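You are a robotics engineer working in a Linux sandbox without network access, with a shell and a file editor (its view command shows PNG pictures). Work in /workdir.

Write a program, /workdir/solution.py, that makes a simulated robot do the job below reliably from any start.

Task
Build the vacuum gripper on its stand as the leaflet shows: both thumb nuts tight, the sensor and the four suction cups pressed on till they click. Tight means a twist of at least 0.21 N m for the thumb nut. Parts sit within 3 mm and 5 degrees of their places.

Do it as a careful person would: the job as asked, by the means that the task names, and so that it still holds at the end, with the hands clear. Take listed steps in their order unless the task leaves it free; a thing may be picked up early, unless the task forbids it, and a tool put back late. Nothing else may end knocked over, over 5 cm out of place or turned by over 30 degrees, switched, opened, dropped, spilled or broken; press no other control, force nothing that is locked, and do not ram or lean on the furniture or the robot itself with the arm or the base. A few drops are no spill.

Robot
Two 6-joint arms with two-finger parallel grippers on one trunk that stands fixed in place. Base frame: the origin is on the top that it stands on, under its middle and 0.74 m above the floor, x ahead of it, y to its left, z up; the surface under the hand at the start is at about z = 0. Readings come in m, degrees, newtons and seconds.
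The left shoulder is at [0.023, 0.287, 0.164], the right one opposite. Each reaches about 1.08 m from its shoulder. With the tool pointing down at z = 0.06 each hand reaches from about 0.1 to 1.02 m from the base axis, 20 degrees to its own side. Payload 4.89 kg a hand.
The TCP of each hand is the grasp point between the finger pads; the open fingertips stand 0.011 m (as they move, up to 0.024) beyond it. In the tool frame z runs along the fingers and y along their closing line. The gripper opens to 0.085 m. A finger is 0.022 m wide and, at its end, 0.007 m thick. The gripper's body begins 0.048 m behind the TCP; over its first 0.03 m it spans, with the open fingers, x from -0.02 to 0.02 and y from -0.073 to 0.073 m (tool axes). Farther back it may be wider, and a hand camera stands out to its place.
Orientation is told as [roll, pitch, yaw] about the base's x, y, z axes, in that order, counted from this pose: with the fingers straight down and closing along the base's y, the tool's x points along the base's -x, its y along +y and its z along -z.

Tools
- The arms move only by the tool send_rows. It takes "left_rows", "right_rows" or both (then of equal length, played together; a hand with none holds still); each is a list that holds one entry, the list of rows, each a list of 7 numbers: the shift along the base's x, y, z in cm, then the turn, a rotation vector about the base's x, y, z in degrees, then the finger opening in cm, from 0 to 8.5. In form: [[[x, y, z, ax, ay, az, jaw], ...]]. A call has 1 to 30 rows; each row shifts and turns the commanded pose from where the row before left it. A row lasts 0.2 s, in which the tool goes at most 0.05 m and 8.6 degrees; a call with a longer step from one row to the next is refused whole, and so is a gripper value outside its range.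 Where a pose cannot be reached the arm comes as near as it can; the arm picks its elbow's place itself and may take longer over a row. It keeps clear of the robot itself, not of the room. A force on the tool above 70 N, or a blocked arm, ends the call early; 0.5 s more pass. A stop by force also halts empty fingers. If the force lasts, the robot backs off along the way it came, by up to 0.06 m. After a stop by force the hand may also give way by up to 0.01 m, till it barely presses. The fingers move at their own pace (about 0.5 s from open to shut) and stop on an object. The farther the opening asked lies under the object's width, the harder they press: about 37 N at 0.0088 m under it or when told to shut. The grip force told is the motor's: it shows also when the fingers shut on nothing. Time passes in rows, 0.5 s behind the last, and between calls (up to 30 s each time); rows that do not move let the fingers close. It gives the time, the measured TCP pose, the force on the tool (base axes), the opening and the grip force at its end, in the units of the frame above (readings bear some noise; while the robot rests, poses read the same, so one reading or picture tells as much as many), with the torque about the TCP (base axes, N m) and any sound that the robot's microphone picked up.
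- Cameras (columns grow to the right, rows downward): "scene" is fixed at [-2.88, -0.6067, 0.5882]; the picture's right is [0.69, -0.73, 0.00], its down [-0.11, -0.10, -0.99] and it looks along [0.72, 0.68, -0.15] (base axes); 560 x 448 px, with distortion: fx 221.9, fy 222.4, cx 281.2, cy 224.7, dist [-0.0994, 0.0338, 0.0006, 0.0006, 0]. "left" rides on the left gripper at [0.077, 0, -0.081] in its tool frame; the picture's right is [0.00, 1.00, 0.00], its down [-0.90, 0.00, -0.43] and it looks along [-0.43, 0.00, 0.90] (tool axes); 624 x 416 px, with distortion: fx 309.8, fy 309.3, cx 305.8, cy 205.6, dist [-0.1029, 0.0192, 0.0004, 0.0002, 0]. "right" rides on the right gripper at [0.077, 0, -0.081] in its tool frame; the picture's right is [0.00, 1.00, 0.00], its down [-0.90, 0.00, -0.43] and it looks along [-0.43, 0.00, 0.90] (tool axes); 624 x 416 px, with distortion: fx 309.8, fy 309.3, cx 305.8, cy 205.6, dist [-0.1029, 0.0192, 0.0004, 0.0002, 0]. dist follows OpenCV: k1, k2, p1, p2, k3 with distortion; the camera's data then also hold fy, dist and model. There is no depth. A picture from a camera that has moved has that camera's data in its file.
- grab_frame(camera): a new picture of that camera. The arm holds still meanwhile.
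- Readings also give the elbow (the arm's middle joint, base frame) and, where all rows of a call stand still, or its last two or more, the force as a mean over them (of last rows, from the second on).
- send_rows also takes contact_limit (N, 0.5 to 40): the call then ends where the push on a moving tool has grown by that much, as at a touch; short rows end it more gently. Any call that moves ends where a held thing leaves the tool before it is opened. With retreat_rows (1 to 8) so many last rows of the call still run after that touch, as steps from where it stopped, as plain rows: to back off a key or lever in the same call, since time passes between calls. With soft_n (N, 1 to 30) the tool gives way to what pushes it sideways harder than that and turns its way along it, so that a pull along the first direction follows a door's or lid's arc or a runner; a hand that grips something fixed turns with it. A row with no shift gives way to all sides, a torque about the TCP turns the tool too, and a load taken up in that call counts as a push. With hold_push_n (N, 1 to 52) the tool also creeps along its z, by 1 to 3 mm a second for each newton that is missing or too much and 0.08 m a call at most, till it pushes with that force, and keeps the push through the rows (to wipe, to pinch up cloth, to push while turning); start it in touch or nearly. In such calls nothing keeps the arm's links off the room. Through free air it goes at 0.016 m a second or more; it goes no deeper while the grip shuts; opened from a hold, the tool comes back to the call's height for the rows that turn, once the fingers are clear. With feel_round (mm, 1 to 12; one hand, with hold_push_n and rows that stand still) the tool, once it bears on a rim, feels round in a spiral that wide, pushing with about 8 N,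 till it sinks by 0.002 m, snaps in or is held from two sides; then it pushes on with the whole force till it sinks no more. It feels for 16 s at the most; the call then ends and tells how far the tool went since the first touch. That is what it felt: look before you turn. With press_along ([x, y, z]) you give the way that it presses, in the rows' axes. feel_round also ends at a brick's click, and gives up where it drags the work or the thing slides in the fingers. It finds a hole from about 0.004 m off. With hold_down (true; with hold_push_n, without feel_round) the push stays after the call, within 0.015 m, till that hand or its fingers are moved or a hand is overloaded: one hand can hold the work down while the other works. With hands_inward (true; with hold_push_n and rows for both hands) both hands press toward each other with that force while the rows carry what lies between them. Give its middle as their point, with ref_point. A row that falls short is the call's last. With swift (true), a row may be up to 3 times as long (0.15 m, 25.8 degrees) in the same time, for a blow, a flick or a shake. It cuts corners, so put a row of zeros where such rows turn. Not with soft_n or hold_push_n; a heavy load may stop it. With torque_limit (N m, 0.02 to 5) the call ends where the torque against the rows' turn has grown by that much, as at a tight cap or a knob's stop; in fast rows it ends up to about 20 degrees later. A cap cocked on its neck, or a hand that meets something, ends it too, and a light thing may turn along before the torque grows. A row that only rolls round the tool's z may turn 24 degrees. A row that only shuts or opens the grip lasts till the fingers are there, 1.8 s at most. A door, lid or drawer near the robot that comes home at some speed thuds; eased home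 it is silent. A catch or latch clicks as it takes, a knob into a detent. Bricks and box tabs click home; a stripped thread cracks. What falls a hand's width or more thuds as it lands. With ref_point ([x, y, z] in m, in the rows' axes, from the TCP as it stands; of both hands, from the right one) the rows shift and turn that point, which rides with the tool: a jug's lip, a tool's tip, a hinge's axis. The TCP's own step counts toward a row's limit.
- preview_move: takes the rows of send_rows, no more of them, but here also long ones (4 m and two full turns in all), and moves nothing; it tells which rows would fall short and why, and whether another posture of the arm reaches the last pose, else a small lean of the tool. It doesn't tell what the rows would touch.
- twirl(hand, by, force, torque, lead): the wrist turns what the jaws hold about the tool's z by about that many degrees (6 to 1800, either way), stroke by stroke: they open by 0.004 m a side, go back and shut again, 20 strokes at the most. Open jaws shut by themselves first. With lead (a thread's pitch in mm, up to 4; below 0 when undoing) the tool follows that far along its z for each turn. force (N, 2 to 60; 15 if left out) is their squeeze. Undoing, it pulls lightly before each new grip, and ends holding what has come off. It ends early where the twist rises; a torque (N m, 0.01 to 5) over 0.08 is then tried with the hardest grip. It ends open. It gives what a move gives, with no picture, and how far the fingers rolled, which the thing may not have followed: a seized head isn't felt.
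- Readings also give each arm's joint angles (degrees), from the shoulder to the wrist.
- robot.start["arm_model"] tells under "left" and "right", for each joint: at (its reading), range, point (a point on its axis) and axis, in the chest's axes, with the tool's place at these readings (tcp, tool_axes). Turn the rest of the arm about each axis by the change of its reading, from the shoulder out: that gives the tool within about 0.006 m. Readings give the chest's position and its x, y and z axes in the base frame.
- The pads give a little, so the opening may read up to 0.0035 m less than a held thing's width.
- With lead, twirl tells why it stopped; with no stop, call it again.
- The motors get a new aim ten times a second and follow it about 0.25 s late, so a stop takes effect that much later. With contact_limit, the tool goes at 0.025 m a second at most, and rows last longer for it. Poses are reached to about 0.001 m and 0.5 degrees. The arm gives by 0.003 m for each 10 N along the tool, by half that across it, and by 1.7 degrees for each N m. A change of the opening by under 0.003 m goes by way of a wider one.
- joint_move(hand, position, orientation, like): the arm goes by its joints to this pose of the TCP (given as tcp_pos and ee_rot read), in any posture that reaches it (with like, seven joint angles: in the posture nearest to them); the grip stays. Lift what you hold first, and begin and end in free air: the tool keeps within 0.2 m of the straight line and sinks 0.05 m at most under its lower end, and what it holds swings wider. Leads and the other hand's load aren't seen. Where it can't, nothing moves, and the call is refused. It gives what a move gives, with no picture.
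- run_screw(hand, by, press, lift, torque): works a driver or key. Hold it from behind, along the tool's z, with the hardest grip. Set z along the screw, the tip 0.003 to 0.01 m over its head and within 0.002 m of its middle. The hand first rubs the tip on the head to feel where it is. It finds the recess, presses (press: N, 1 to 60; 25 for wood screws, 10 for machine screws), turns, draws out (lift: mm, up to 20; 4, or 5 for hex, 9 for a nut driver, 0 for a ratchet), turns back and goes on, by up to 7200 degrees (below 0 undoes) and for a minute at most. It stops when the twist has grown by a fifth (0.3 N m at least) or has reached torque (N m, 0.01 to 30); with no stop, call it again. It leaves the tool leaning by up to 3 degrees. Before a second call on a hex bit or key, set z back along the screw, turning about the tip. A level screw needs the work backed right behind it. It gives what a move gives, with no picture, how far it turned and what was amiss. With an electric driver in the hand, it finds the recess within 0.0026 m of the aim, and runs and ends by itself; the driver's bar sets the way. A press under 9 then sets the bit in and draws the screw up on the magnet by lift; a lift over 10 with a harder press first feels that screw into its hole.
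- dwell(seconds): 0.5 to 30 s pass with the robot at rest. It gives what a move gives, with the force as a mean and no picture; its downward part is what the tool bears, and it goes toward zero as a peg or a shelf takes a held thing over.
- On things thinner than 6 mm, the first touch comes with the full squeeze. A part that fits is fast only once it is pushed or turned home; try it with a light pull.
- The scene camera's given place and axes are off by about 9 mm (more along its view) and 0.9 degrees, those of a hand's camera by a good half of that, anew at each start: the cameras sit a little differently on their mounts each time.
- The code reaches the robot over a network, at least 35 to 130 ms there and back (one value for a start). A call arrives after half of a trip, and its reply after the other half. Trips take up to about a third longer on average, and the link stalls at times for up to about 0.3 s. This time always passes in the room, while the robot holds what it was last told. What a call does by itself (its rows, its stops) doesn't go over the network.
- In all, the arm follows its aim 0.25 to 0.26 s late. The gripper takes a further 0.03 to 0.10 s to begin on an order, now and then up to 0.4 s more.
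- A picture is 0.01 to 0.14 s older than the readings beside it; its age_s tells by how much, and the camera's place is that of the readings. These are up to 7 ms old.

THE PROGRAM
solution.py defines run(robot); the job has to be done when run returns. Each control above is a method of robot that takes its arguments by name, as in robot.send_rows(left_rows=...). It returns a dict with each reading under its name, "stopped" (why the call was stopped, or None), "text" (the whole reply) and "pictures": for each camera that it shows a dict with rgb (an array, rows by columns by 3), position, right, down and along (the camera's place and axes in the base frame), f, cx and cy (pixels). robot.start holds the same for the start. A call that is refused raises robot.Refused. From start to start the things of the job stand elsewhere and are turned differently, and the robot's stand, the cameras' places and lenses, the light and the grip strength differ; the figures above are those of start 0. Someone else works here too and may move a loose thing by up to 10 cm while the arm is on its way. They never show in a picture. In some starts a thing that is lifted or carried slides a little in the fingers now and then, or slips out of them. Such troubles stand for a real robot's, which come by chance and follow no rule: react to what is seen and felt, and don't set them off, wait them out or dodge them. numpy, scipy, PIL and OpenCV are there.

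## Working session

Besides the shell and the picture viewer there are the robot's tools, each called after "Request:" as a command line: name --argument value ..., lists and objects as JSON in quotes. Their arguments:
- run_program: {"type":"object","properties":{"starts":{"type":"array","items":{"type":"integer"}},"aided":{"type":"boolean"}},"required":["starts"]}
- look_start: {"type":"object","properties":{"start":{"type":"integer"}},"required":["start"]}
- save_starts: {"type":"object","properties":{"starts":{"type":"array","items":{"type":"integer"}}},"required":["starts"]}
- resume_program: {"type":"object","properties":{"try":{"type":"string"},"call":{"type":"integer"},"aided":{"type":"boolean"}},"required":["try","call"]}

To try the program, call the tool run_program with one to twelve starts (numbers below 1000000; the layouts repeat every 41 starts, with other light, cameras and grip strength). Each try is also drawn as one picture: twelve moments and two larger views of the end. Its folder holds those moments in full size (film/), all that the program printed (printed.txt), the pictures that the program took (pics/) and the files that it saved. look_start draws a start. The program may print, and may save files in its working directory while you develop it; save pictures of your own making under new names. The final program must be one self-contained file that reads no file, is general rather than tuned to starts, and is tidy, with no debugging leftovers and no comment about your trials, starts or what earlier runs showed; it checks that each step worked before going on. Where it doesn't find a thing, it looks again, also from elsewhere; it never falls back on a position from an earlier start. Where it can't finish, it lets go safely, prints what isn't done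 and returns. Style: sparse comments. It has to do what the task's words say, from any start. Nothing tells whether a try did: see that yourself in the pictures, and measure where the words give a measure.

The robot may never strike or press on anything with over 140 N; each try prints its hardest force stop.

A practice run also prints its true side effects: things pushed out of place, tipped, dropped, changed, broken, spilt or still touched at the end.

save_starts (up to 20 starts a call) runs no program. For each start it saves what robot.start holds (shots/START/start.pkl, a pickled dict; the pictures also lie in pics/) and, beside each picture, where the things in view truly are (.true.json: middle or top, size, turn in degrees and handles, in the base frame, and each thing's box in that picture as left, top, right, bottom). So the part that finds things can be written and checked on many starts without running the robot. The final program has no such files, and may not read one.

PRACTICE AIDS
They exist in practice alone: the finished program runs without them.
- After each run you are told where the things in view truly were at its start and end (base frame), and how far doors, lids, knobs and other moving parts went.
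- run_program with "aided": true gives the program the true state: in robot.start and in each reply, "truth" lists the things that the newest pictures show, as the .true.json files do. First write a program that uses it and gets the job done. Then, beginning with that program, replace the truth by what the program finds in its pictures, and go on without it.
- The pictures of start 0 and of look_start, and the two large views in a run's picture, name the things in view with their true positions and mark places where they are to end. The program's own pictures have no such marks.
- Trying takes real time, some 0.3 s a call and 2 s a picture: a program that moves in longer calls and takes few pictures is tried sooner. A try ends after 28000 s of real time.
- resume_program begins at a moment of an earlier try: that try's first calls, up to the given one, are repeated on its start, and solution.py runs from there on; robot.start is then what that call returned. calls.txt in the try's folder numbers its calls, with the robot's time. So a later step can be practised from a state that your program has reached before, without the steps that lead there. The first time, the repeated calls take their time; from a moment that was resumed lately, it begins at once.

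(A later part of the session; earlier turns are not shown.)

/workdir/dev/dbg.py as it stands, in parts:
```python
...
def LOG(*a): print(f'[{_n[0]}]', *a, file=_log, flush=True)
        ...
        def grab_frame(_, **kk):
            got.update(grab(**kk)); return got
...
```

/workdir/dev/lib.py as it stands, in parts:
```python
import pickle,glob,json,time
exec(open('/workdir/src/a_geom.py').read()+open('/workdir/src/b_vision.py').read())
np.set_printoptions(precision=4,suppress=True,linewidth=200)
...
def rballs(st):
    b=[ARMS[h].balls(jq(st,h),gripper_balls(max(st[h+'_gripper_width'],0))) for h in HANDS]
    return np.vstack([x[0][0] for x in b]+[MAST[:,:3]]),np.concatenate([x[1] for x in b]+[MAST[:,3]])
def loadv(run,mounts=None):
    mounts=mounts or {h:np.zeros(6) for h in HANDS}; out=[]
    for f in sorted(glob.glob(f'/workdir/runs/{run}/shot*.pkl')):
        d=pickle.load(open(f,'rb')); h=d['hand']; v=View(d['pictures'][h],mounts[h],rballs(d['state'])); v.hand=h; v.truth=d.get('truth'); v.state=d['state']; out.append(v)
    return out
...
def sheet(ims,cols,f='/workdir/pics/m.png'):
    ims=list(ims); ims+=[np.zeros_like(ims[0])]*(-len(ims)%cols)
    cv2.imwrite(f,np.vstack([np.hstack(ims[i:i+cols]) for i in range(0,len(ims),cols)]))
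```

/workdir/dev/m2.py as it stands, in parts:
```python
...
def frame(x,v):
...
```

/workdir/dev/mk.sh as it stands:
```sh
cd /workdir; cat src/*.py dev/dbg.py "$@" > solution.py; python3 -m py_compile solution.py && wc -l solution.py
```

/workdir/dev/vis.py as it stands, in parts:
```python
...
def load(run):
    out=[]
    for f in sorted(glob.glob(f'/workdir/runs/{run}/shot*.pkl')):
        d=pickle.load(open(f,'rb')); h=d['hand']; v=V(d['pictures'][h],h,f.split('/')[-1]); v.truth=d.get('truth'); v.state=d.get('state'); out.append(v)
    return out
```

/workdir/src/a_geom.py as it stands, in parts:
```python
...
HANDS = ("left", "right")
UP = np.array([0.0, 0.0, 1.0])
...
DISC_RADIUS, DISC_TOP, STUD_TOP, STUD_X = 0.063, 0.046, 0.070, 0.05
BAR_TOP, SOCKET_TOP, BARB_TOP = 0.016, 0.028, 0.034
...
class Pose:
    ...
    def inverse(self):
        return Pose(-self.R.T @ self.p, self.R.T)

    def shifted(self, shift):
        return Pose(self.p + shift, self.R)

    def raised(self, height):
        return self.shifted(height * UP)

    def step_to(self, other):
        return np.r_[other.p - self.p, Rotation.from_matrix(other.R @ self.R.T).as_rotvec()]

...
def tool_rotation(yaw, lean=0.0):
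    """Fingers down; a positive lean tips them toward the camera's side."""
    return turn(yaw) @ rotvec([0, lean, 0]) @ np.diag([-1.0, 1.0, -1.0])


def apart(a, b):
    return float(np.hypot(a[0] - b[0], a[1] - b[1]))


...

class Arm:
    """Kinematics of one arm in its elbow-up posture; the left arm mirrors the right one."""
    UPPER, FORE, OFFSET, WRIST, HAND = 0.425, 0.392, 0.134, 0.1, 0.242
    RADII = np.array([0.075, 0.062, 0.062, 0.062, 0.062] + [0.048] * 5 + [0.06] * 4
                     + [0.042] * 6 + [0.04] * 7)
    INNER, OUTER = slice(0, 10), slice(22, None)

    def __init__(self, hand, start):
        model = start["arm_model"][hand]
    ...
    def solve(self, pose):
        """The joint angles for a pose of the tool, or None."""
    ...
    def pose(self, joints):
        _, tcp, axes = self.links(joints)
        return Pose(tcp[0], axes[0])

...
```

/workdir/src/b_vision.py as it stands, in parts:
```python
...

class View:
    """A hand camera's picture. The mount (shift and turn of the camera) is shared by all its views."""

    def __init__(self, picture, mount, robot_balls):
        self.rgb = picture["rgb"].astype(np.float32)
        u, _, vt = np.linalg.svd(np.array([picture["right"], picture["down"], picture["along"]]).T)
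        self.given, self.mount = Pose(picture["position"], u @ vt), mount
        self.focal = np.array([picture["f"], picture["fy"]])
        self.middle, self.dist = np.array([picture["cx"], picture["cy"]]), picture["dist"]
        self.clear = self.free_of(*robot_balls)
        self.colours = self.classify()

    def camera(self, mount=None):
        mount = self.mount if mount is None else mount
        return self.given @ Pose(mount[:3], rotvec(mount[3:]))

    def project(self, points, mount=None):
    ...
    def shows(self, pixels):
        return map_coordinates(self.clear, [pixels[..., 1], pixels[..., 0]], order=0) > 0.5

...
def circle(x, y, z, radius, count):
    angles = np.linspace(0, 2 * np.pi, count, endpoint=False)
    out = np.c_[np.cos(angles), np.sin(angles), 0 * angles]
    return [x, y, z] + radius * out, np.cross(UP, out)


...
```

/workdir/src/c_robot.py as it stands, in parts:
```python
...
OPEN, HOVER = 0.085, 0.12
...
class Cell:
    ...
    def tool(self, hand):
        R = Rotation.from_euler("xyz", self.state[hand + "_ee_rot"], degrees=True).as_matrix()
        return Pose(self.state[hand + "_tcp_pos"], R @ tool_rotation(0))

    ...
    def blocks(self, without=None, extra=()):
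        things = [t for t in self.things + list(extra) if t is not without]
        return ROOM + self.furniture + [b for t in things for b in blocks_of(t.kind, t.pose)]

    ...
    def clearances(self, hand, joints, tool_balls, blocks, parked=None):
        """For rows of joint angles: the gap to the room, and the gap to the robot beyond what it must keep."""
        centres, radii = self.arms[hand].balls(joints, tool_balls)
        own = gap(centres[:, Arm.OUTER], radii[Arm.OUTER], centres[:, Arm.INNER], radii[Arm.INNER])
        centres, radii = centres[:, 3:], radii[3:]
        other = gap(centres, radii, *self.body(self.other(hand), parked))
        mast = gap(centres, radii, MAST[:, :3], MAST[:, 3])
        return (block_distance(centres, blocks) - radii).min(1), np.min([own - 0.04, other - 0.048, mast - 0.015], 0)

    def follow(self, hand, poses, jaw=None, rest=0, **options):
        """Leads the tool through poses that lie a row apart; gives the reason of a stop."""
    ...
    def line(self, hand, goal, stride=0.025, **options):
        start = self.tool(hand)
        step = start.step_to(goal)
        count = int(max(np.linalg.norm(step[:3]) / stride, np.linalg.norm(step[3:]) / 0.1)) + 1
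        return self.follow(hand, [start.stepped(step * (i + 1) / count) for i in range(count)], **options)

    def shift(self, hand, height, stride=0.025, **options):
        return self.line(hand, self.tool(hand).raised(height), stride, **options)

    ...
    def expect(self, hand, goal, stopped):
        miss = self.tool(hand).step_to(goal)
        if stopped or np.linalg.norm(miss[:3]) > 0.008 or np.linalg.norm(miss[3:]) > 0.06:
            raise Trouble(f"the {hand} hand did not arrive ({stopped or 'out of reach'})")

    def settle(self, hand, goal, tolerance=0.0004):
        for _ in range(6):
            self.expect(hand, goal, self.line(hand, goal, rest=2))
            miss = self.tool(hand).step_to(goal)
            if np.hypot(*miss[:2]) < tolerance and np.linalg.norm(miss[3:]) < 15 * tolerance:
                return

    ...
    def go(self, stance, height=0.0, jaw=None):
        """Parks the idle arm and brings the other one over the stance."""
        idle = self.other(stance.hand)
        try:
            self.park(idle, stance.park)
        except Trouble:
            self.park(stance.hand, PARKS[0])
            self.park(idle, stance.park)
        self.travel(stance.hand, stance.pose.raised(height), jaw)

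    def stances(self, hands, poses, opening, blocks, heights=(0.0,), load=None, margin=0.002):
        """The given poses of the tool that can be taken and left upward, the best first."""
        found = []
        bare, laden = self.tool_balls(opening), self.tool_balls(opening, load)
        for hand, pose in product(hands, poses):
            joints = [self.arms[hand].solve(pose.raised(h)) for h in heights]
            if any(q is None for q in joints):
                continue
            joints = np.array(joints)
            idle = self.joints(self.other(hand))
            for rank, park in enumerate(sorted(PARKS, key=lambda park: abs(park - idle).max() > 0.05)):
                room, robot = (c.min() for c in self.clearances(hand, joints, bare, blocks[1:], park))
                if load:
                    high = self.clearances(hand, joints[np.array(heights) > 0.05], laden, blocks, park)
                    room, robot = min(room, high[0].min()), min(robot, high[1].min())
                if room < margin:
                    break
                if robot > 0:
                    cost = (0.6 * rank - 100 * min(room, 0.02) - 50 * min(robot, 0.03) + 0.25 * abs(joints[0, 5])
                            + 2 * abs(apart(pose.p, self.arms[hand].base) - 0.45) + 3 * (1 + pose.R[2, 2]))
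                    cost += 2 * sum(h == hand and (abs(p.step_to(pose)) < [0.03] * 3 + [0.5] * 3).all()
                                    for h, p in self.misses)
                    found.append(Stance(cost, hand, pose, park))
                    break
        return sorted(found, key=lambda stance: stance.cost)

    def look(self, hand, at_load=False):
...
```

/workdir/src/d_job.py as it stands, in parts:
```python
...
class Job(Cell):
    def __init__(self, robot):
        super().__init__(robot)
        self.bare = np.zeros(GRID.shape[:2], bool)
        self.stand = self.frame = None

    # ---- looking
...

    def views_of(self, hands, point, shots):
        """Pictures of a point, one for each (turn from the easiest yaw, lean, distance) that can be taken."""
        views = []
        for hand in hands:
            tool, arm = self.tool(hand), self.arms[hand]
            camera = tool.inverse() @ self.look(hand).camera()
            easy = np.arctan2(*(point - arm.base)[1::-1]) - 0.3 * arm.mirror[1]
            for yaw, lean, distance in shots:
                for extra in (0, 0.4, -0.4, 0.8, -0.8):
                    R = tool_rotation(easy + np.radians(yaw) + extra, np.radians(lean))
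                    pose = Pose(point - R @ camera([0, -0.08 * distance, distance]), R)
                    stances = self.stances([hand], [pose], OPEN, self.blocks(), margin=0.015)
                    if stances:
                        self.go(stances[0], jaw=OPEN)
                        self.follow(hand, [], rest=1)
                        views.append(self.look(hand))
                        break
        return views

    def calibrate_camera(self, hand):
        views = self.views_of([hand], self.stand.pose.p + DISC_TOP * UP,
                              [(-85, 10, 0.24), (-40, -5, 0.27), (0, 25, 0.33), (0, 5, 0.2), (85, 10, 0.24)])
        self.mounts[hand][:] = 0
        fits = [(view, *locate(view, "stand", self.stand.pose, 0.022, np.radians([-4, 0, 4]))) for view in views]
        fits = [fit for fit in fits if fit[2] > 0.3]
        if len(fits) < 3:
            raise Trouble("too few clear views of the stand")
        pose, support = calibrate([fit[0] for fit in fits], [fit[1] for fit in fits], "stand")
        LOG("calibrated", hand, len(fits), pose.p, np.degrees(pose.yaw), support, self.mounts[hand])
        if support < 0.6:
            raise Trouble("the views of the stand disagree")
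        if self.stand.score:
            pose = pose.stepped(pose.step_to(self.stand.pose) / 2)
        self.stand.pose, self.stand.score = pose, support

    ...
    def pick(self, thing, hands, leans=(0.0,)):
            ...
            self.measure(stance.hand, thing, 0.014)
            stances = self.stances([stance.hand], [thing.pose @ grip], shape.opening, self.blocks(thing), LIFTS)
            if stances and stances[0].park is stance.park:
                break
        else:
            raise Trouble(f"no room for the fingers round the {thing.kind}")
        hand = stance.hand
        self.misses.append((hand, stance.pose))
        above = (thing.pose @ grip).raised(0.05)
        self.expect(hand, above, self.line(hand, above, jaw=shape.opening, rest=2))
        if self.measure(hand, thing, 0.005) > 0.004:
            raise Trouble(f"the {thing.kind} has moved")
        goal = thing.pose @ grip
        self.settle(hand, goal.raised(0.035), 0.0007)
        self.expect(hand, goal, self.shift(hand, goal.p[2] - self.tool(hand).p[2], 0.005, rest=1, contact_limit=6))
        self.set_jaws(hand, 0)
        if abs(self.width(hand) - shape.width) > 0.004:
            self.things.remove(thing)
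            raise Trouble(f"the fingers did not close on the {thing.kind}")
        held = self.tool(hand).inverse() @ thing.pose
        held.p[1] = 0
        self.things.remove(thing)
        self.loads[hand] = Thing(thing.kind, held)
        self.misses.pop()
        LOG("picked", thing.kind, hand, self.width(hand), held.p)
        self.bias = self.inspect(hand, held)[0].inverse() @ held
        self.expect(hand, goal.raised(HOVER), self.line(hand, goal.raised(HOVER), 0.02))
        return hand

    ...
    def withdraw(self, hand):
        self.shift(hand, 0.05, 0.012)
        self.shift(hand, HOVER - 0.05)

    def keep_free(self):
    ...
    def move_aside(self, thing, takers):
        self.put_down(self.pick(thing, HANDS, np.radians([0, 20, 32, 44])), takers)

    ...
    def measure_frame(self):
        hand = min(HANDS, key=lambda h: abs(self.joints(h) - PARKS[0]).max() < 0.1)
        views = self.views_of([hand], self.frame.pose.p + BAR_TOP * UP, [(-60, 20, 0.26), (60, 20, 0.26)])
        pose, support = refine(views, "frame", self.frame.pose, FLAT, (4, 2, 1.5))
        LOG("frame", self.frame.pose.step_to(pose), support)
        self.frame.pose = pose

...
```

Request:
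run_program --starts '[0]' --aided true

```text
start 0: the program ran to its end; ended at 413 s after 135 calls; force stops 0; side effects: none; picture: runs/018_start0/film.png
truly, at the start (base frame, m): gripper frame middle [0.353, 0.29, 0.017], turned 106.0 degrees; carton sensor middle [0.447, -0.182, 0.019], turned 107.0 degrees; suction cup middle [0.442, -0.288, 0.021], turned -164.0 degrees; suction cup middle [0.417, 0.077, 0.021], turned -119.0 degrees; leaflet middle [0.59, 0.177, 0.133], turned -90.0 degrees; parts bin middle [0.625, -0.31, 0.038], turned -92.0 degrees; parts bin middle [0.625, -0.45, 0.038], turned -87.0 degrees
truly, at the end (base frame, m): gripper frame middle [0.245, 0.149, 0.063], turned 90.0 degrees; thumb nut middle [0.086, -0.023, 0.01], turned 8.0 degrees; thumb nut middle [0.245, 0.1, 0.071], turned -47.0 degrees; suction cup middle [0.391, -0.022, 0.021], turned -96.0 degrees; suction cup middle [0.417, 0.077, 0.021], turned -119.0 degrees; suction cup middle [0.2, -0.055, 0.021], turned -44.0 degrees
screwing on a thumb nut: the nut cannot be reached
screwing on a thumb nut: the nut cannot be reached
screwing on a thumb nut: the nut cannot be reached
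Not finished: screwing on a thumb nut failed
```

```bash
cd /workdir; cat > dev/lg.sh <<'E'
sed -E 's/stopped in row ([0-9]+).*as far along as the tool got/ROW\1/; s/  +/ /g; s/\[ /[/g' "$@" | cut -c1-${W:-200}
E
sh dev/lg.sh runs/018_start0/log.txt | grep -v measure
```

```text
[33] calibrated right 5 [0.2452 0.1507 0. ] 89.47261073899284 0.9021739130434783 [0.0039 0.0025 0.0007 -0.0014 0.004 0.0088]
[33] DONE calibrating the right camera 60.1
[52] calibrated left 5 [0.2452 0.1502 0. ] 88.7807341334041 0.8617021276595744 [0.0012 0.0007 0.0037 0.0122 -0.0003 0.0188]
[52] DONE calibrating the left camera 93.1
[52] [('stand', [0.245, 0.15]), ('frame', [0.356, 0.29]), ('rest', [0.35, -0.109]), ('cup', [0.186, 0.013]), ('cup', [0.335, 0.026]), ('cup', [0.416, 0.076]), ('nut', [0.084, -0.02]), ('cup', [0.441, 
[61] picked cup right 0.0451 [-0.0074 0. 0.035 ]
[62] inspect cup [5.62 -0.16 -0.13 0. 6.03 -0. ] 0.88
[78] picked cup left 0.0448 [0.0003 0. 0.0354]
[79] inspect cup [2.06 -0.54 -1.57 -0. 2.47 0. ] 0.86
[97] picked frame left 0.034 [0.0004 0. 0.028 ]
[98] inspect frame [0.38 -0.42 -0.46 -0. 0.21 -0. ] 0.23
[102] inspect frame [-0.11 0.24 0.11 -0. 0.13 0. ] 0.2
[109] lower [-0.9 -0.7 -0.1 -0. -0.2 0.3] [0.3, 0.1, -3.0] ROW30 ['', '']
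[112] DONE mounting the frame 202.2
[120] picked nut left 0.0302 [-0.0002 0. 0.0297]
[121] inspect nut [1.64 -0.41 -2.27 -0. 1.61 0. ] 0.96
[125] inspect nut [-1.13 -0.19 0.89 0. -1.12 0. ] 0.9
[127] lower [0.4 0.3 8.1 -0. -0.3 -0.1] [3.8, -2.3, -1.0] ROW6 ['', '']
[128] twirl None 720.0 [0.1 -0.7 5.1 0.9 -0.8 -0.1]
[129] twirl None 720.0 [0.3 -0.8 2.7 0.7 -1. -0.2]
[130] twirl None 720.0 [0.1 -0.6 0.6 1. -1.4 -0.2]
[131] twirl the twist at the wrist rose to the torque asked for 21.0 [0.4 -0.8 0.5 1.4 -0.7 -31.4]
[133] DONE screwing on a thumb nut 392.9
[133] TROUBLE screwing on a thumb nut the nut cannot be reached
[133] TROUBLE screwing on a thumb nut the nut cannot be reached
[133] TROUBLE screwing on a thumb nut the nut cannot be reached
```

```bash
cd /workdir; cat >> dev/lib.py <<'E'
def loadr(run,ns=None):
    out=[]
    for f in sorted(glob.glob(f'/workdir/runs/{run}/v*.pkl')):
        n=int(f[-7:-4])
        if ns is not None and n not in ns: continue
        d=pickle.load(open(f,'rb')); h=d['hand']
        pic=dict(d['pic'],rgb=cv2.imread(f'/workdir/runs/{run}/pics/{n:03d}_{h}.png')[...,::-1])
        v=View(pic,d['mount'],rballs(d['state'])); v.hand=h; v.truth=d['truth']; v.state=d['state']; v.n=n; v.load=d['load'] and (d['load'][0],Pose(*d['load'][1:]))
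        v.tool=Pose(v.state[h+'_tcp_pos'],Rotation.from_euler('xyz',v.state[h+'_ee_rot'],degrees=True).as_matrix()@tool_rotation(0)); out.append(v)
    return out
E
cat > dev/t7.py <<'E'
exec(open('/workdir/dev/lib.py').read())
cal=pickle.load(open('dev/cal0.pkl','rb')); M={h:cal[h][:6] for h in HANDS}
vs=loadv('012_start0',M)[4:6]; r=loadr('018_start0')
for v in r: v.mount=M[v.hand]
vs+=sorted([v for v in r if v.shows(v.project(np.array([[0.05,0,0.1],[0,0,0]]))).all()],key=lambda v:apart(v.camera().p,[0,0]))[:2]
ims=[]
for v in vs:
    c=v.project(np.array([[0.02,0,0.07]]))[0]; half=90; sc=2.5
    A=np.array([[sc,0,-sc*(c[0]-half)],[0,sc,-sc*(c[1]-half)]]); im=cv2.warpAffine((255*(v.rgb[...,::-1]/255)**0.6).astype(np.uint8),A,(450,450),flags=cv2.INTER_CUBIC)
    for z in(0.09,0.105):
        P=np.array([[0.08,0.025,z],[0.08,-0.025,z],[-0.08,-0.025,z],[-0.08,0.025,z]]); cv2.polylines(im,[np.round(np.c_[v.project(P),np.ones(4)]@A.T).astype(np.int32)],True,(0,255,255),1)
    for z in(0,0.035): cv2.polylines(im,[np.round(np.c_[v.project(circle(0,0,z,0.05,30)[0]),np.ones(30)]@A.T).astype(np.int32)],True,(0,0,255),1)
    ims.append(im[::-1,::-1])
sheet(ims,4)
E
python3 dev/t7.py
```

```text
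[ WARN:0@0.716] global loadsave.cpp:275 findDecoder imread_('/workdir/runs/018_start0/pics/005_left.png'): can't open/read file: check file path/integrity
Traceback (most recent call last):
  File "/workdir/dev/t7.py", line 3, in <module>
    vs=loadv('012_start0',M)[4:6]; r=loadr('018_start0')
                                     ~~~~~^^^^^^^^^^^^^^
  File "<string>", line 35, in loadr
TypeError: 'NoneType' object is not subscriptable
```

View /workdir/pics/m.png

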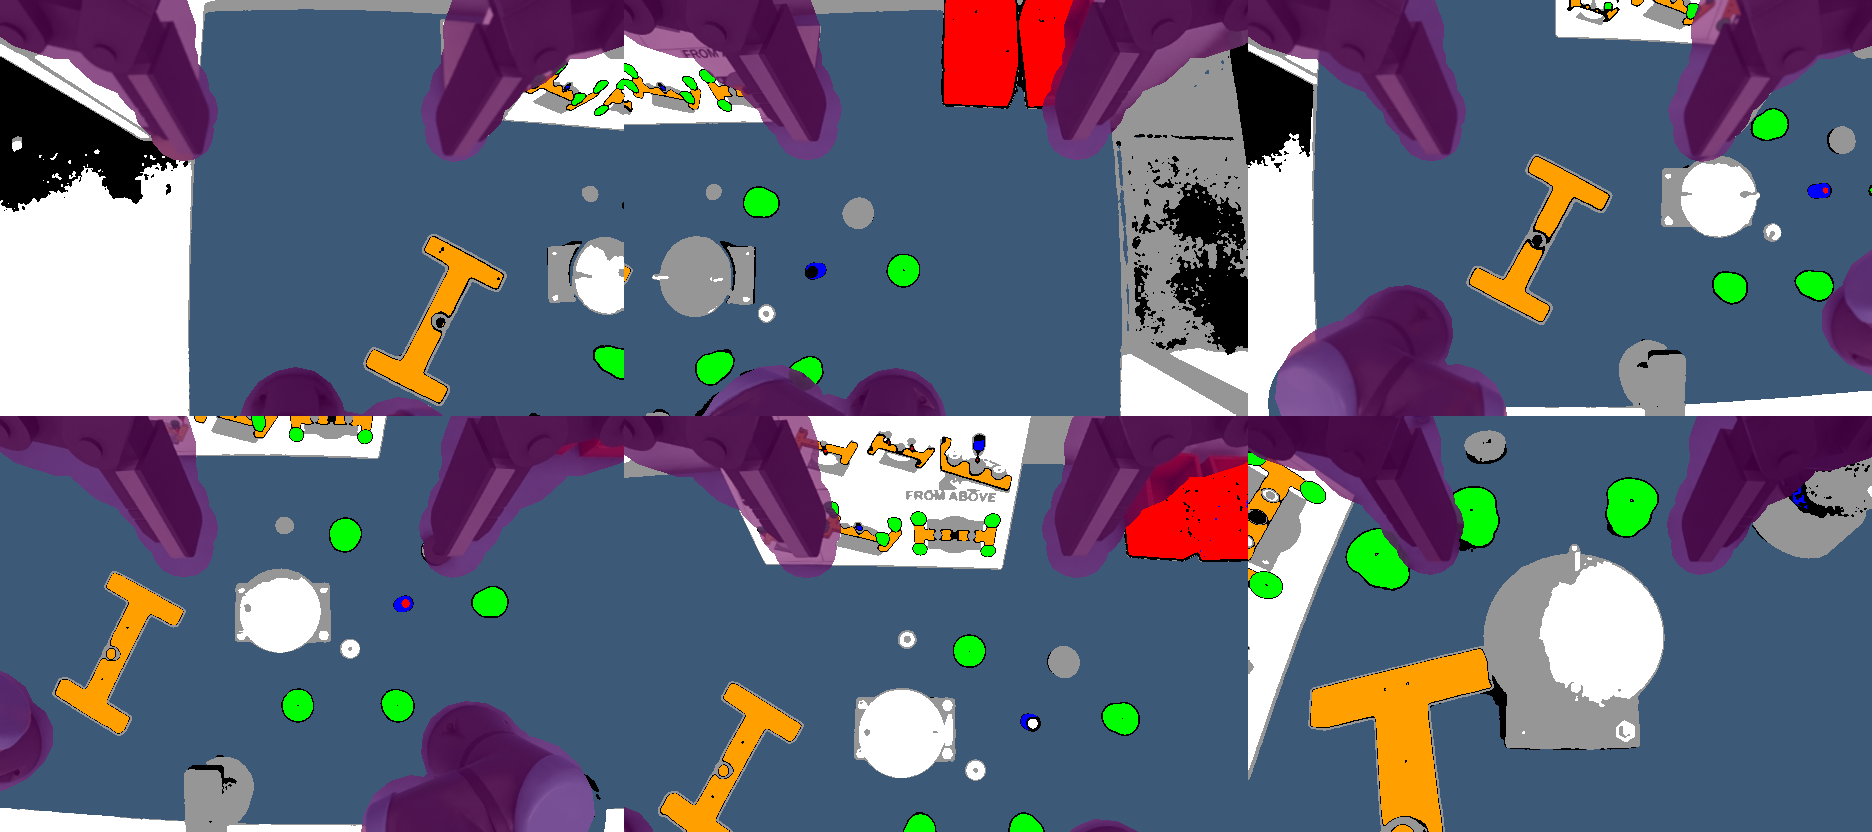

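```bash
cd /workdir; ls runs/018_start0/pics/*.png | sed 's/.*\///' | tr '\n' ' '; ls runs/018_start0/*.pkl | sed 's/.*\///' | tr '\n' ' '; head -12 runs/018_start0/calls.txt | tr '\n' ';'
```

```text
000_left.png 000_right.png 000_scene.png 006_left.png 009_left.png 011_left.png 015_right.png 018_right.png 020_right.png 021_right.png 026_right.png 029_right.png 033_right.png 036_right.png 041_right.png 042_left.png 051_left.png 055_left.png 058_left.png 062_left.png 065_left.png 070_right.png 072_right.png 078_right.png 090_left.png 093_left.png 098_left.png 109_left.png 111_left.png 120_left.png 125_left.png 141_left.png 143_left.png 147_left.png 152_left.png v005.pkl v007.pkl v009.pkl v012.pkl v014.pkl v016.pkl v017.pkl v020.pkl v023.pkl v026.pkl v029.pkl v033.pkl v034.pkl v040.pkl v043.pkl v046.pkl v049.pkl v052.pkl v055.pkl v057.pkl v062.pkl v072.pkl v074.pkl v079.pkl v088.pkl v090.pkl v098.pkl v102.pkl v115.pkl v117.pkl v121.pkl v125.pkl 1 1.8 s send_rows;2 3.8 s send_rows;3 7.9 s send_rows;4 10.7 s send_rows;5 10.8 s grab_frame;6 13.7 s send_rows;7 13.8 s grab_frame;8 15.9 s send_rows;9 15.9 s grab_frame;10 20.9 s send_rows;11 25.1 s send_rows;12 25.2 s grab_frame;
```

```bash
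cd /workdir; python3 - <<'E'
s=open('dev/lib.py').read()
s=s.replace("    for f in sorted(glob.glob(f'/workdir/runs/{run}/v*.pkl')):\n","    pics=sorted((p for p in glob.glob(f'/workdir/runs/{run}/pics/*.png') if '/000_' not in p),key=lambda p:int(p.split('/')[-1].split('_')[0])); fs=sorted(glob.glob(f'/workdir/runs/{run}/v*.pkl'))\n    for f,png in zip(fs,pics[-len(fs):]):\n")
s=s.replace("cv2.imread(f'/workdir/runs/{run}/pics/{n:03d}_{h}.png')","cv2.imread(png)")
open('dev/lib.py','w').write(s)
E
python3 dev/t7.py
```

```text
(no output)
```

View /workdir/pics/m.png

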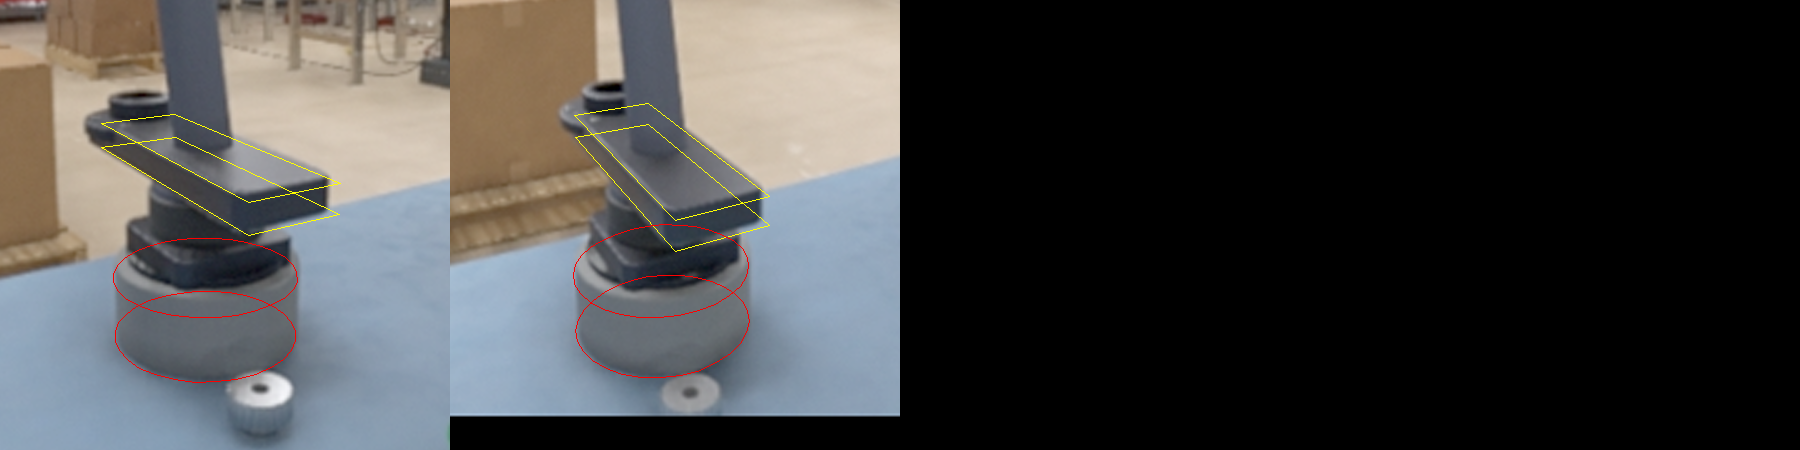

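```bash
cd /workdir; python3 - <<'E'
s=open('src/a_geom.py').read()
old=s[s.index("MAST = "):s.index("class Arm:")]
s=s.replace(old,'''MAST = np.array([[0, 0, 0.018, 0.054], [0, 0, 0.06, 0.04]]
                + [[x, y, 0.098, 0.015] for x in np.linspace(-0.1, 0.062, 10) for y in (-0.014, 0.014)]
                + [[-0.11 * (z - 0.1), 0, z, 0.022] for z in np.arange(0.13, 0.8, 0.03)])


''')
s=s.replace('''    def step_to(''','''    def backed(self, distance):
        """A tool's pose drawn back along its fingers."""
        return self.shifted(-distance * self.R[:, 2])

    def step_to(''')
open('src/a_geom.py','w').write(s)
s=open('src/c_robot.py').read()
s=s.replace("mast - 0.015","mast - 0.008").replace("stance.pose.raised(height)","stance.pose.backed(height)").replace("solve(pose.raised(h)) for h in heights","solve(pose.backed(h)) for h in heights").replace("can be taken and left upward","can be taken and backed out of")
open('src/c_robot.py','w').write(s)
s=open('src/d_job.py').read()
s=s.replace("above = (thing.pose @ grip).raised(0.05)","above = (thing.pose @ grip).backed(0.055)")
s=s.replace('''        self.settle(hand, goal.raised(0.035), 0.0007)
        self.expect(hand, goal, self.shift(hand, goal.p[2] - self.tool(hand).p[2], 0.005, rest=1, contact_limit=6))
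''','''        self.expect(hand, goal.backed(0.04), self.line(hand, goal.backed(0.04)))
        self.expect(hand, goal, self.line(hand, goal, 0.005, rest=1, contact_limit=6))
''')
s=s.replace("self.expect(hand, goal.raised(HOVER), self.line(hand, goal.raised(HOVER), 0.02))","self.expect(hand, goal.backed(HOVER), self.line(hand, goal.backed(HOVER), 0.02))")
s=s.replace('''        self.shift(hand, 0.05, 0.012)
        self.shift(hand, HOVER - 0.05)
''','''        start = self.tool(hand)
        self.follow(hand, [start.backed(d) for d in (0.005, 0.012, 0.022, 0.035, 0.05, 0.07, 0.095, HOVER)])
''')
s=s.replace("np.radians([0, 20, 32, 44])","np.radians([0, 20, -20, 32, -32, 44])")
a=s.index("    def views_of"); b=s.index("        self.mounts[hand][:] = 0")
s=s[:a]+'''    def views_of(self, hand, point, shots):
        """Pictures of a point, for each (turn from the easiest yaw, lean, distance, place across the picture)."""
        arm, views = self.arms[hand], []
        easy = np.arctan2(*(point - arm.base)[1::-1]) - 0.3 * arm.mirror[1]
        for yaw, lean, distance, across in shots:
            for extra in (0, 0.4, -0.4, 0.8, -0.8):
                R = tool_rotation(easy + np.radians(yaw) + extra, np.radians(lean))
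                aim = self.cameras[hand](distance * np.array([across, -0.12, 1]))
                stances = self.stances([hand], [Pose(point - R @ aim, R)], OPEN, self.blocks(), margin=0.015)
                if stances:
                    self.go(stances[0], jaw=OPEN)
                    self.follow(hand, [], rest=1)
                    views.append(self.look(hand))
                    break
        return views

    def calibrate_camera(self, hand):
        views = self.views_of(hand, self.stand.pose.p + DISC_TOP * UP, CALIBRATION_SHOTS)
'''+s[b:]
s=s.replace("views_of([hand], self.frame.pose.p + BAR_TOP * UP, [(-60, 20, 0.26), (60, 20, 0.26)])","views_of(hand, self.frame.pose.p + BAR_TOP * UP, [(-50, 15, 0.26, 0), (50, 15, 0.26, 0)])")
s=s.replace("YAWS =","""CALIBRATION_SHOTS = [(-85, 10, 0.24, 0), (0, 20, 0.27, 0.5), (0, 0, 0.2, 0), (0, 20, 0.27, -0.5),
                     (85, 10, 0.24, 0), (45, 25, 0.34, 0)]
YAWS =""")
s=s.replace('''        self.stand = self.frame = None
''','''        self.stand = self.frame = self.bias = None
        self.cameras = {hand: self.tool(hand).inverse() @ camera_of(robot.start["pictures"][hand]) for hand in HANDS}
''')
open('src/d_job.py','w').write(s)
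s=open('src/b_vision.py').read()
s=s.replace('''        u, _, vt = np.linalg.svd(np.array([picture["right"], picture["down"], picture["along"]]).T)
        self.given, self.mount = Pose(picture["position"], u @ vt), mount
''','''        self.given, self.mount = camera_of(picture), mount
''').replace('''class View:''','''def camera_of(picture):
    u, _, vt = np.linalg.svd(np.array([picture["right"], picture["down"], picture["along"]]).T)
    return Pose(picture["position"], u @ vt)


class View:''')
open('src/b_vision.py','w').write(s)
E
cat > dev/x.py <<'E'

def touch(j,h,goal,entry,off,force):
    g=goal.shifted([off[0]/1e3,off[1]/1e3,0]); j.settle(h,g.raised(entry+0.002)); j.follow(h,[],rest=3); f0=np.array(j.state[h+'_wrist_force'])
    j.shift(h,-(entry+0.005),0.001,contact_limit=force); st=j.state['stopped']; j.follow(h,[],rest=3)
    LOG('off',off,'->',(goal.step_to(j.tool(h))*1e3)[:3].round(1),'F',(j.state[h+'_wrist_force']-f0).round(1),bool(st))
def feel(j,h,goal,n=10):
    j.follow(h,[],rest=3,hold_push_n=n,feel_round=4)
    LOG('   feel ->',(goal.step_to(j.tool(h))*1e3)[:3].round(1),j.state[h+'_wrist_force'],j.state['stopped'],[l for l in j.state['text'].split('\n') if not l.startswith(('left_', 'right_', 'chest', 'time')) and 'joints allow' not in l])
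def run(robot):
    robot.start['arm_model']=ARM_MODEL
    robot.start['pictures']={h:robot.grab_frame(camera=h)['pictures'][h] for h in HANDS}
    j=Job(robot); h='left'; j.jaws[h]=0
    t=j.tool(h); goal=Pose([0.2452,0.1003,0.062+0.0297],t.R); LOG(t.p)
    for off in [(0,0),(1,0),(2,0),(0,2),(3,0),(-2,0)]:
        touch(j,h,goal,0.008,off,5)
        if off in[(0,0),(3,0),(-2,0)]: feel(j,h,goal)
        j.shift(h,0.008,0.002)
E
python3 -c "
import pickle; print('ARM_MODEL =',pickle.load(open('shots/0/start.pkl','rb'))['arm_model'])" > dev/am.py; sh dev/mk.sh dev/am.py dev/x.py
```

```text
1242 solution.py
```

Request:
resume_program --try "018_start0" --call 125 --aided true

```text
start 0: the program ran to its end; ended at 317 s after 54 calls; force stops 0; side effects: vg nut2 is still touched; picture: runs/019_start0/film.png
truly, at the start (base frame, m): gripper frame middle [0.353, 0.29, 0.017], turned 106.0 degrees; carton sensor middle [0.447, -0.182, 0.019], turned 107.0 degrees; suction cup middle [0.442, -0.288, 0.021], turned -164.0 degrees; suction cup middle [0.417, 0.077, 0.021], turned -119.0 degrees; leaflet middle [0.59, 0.177, 0.133], turned -90.0 degrees; parts bin middle [0.625, -0.31, 0.038], turned -92.0 degrees; parts bin middle [0.625, -0.45, 0.038], turned -87.0 degrees
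truly, at the end (base frame, m): gripper frame middle [0.245, 0.15, 0.063], turned 89.0 degrees; thumb nut middle [0.086, -0.023, 0.01], turned 8.0 degrees; thumb nut middle [0.245, 0.1, 0.087], turned -16.0 degrees; suction cup middle [0.392, -0.022, 0.021], turned -96.0 degrees; suction cup middle [0.417, 0.077, 0.021], turned -119.0 degrees; suction cup middle [0.2, -0.055, 0.021], turned -45.0 degrees; leaflet middle [0.59, 0.177, 0.133], turned -90.0 degrees
```

```bash
cd /workdir; W=400 sh dev/lg.sh runs/019_start0/log.txt
```

```text
[0] [0.2455 0.1007 0.113 ]
[9] off (0, 0) -> [-0.1 0.5 6.5] F [-5.1 0.2 1.4] True
[10] feel -> [-0.1 1.2 5.3] [-13.0, -10.0, 6.7] None ['the left tool went since the first touch: [0.0002, 0.0007, -0.0012]']
[17] off (1, 0) -> [-0.1 -0.1 6.3] F [-5.5 0.3 1.6] True
[27] off (2, 0) -> [2.1 0.5 7.1] F [0.6 -0.7 0.1] True
[37] off (0, 2) -> [-0.5 1. 7.2] F [1.2 -2. 0.2] True
[44] off (3, 0) -> [3. 1.5 7.6] F [-0.2 0.4 1.5] True
[45] ! None stopped in row 3 (left hand): it sank and bears again, or is held from two sides; the commanded pose is now the measured one
[45] feel -> [-0.2 0.4 6.8] [0.1, -0.4, 0.2] stopped in row 3 (left hand): it sank and bears again, or is held from two sides; the commanded pose is now the measured one ['the left tool went since the first touch: [-0.0036, -0.001, -0.0008]', 'stopped in row 3 (left hand): it sank and bears again, or is held from two sides; the commanded pose is now the measured one']
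[50] off (-2, 0) -> [-0.3 0.4 8. ] F [3.6 0.3 -0.8] True
[51] ! None stopped in row 3 (left hand): it sank and bears again, or is held from two sides; the commanded pose is now the measured one
[51] feel -> [-0.2 0.7 7.9] [-0.7, -0.2, -0.5] stopped in row 3 (left hand): it sank and bears again, or is held from two sides; the commanded pose is now the measured one ['the left tool went since the first touch: [0.0001, 0.0003, -0.0001]', 'stopped in row 3 (left hand): it sank and bears again, or is held from two sides; the commanded pose is now the measured one']
```

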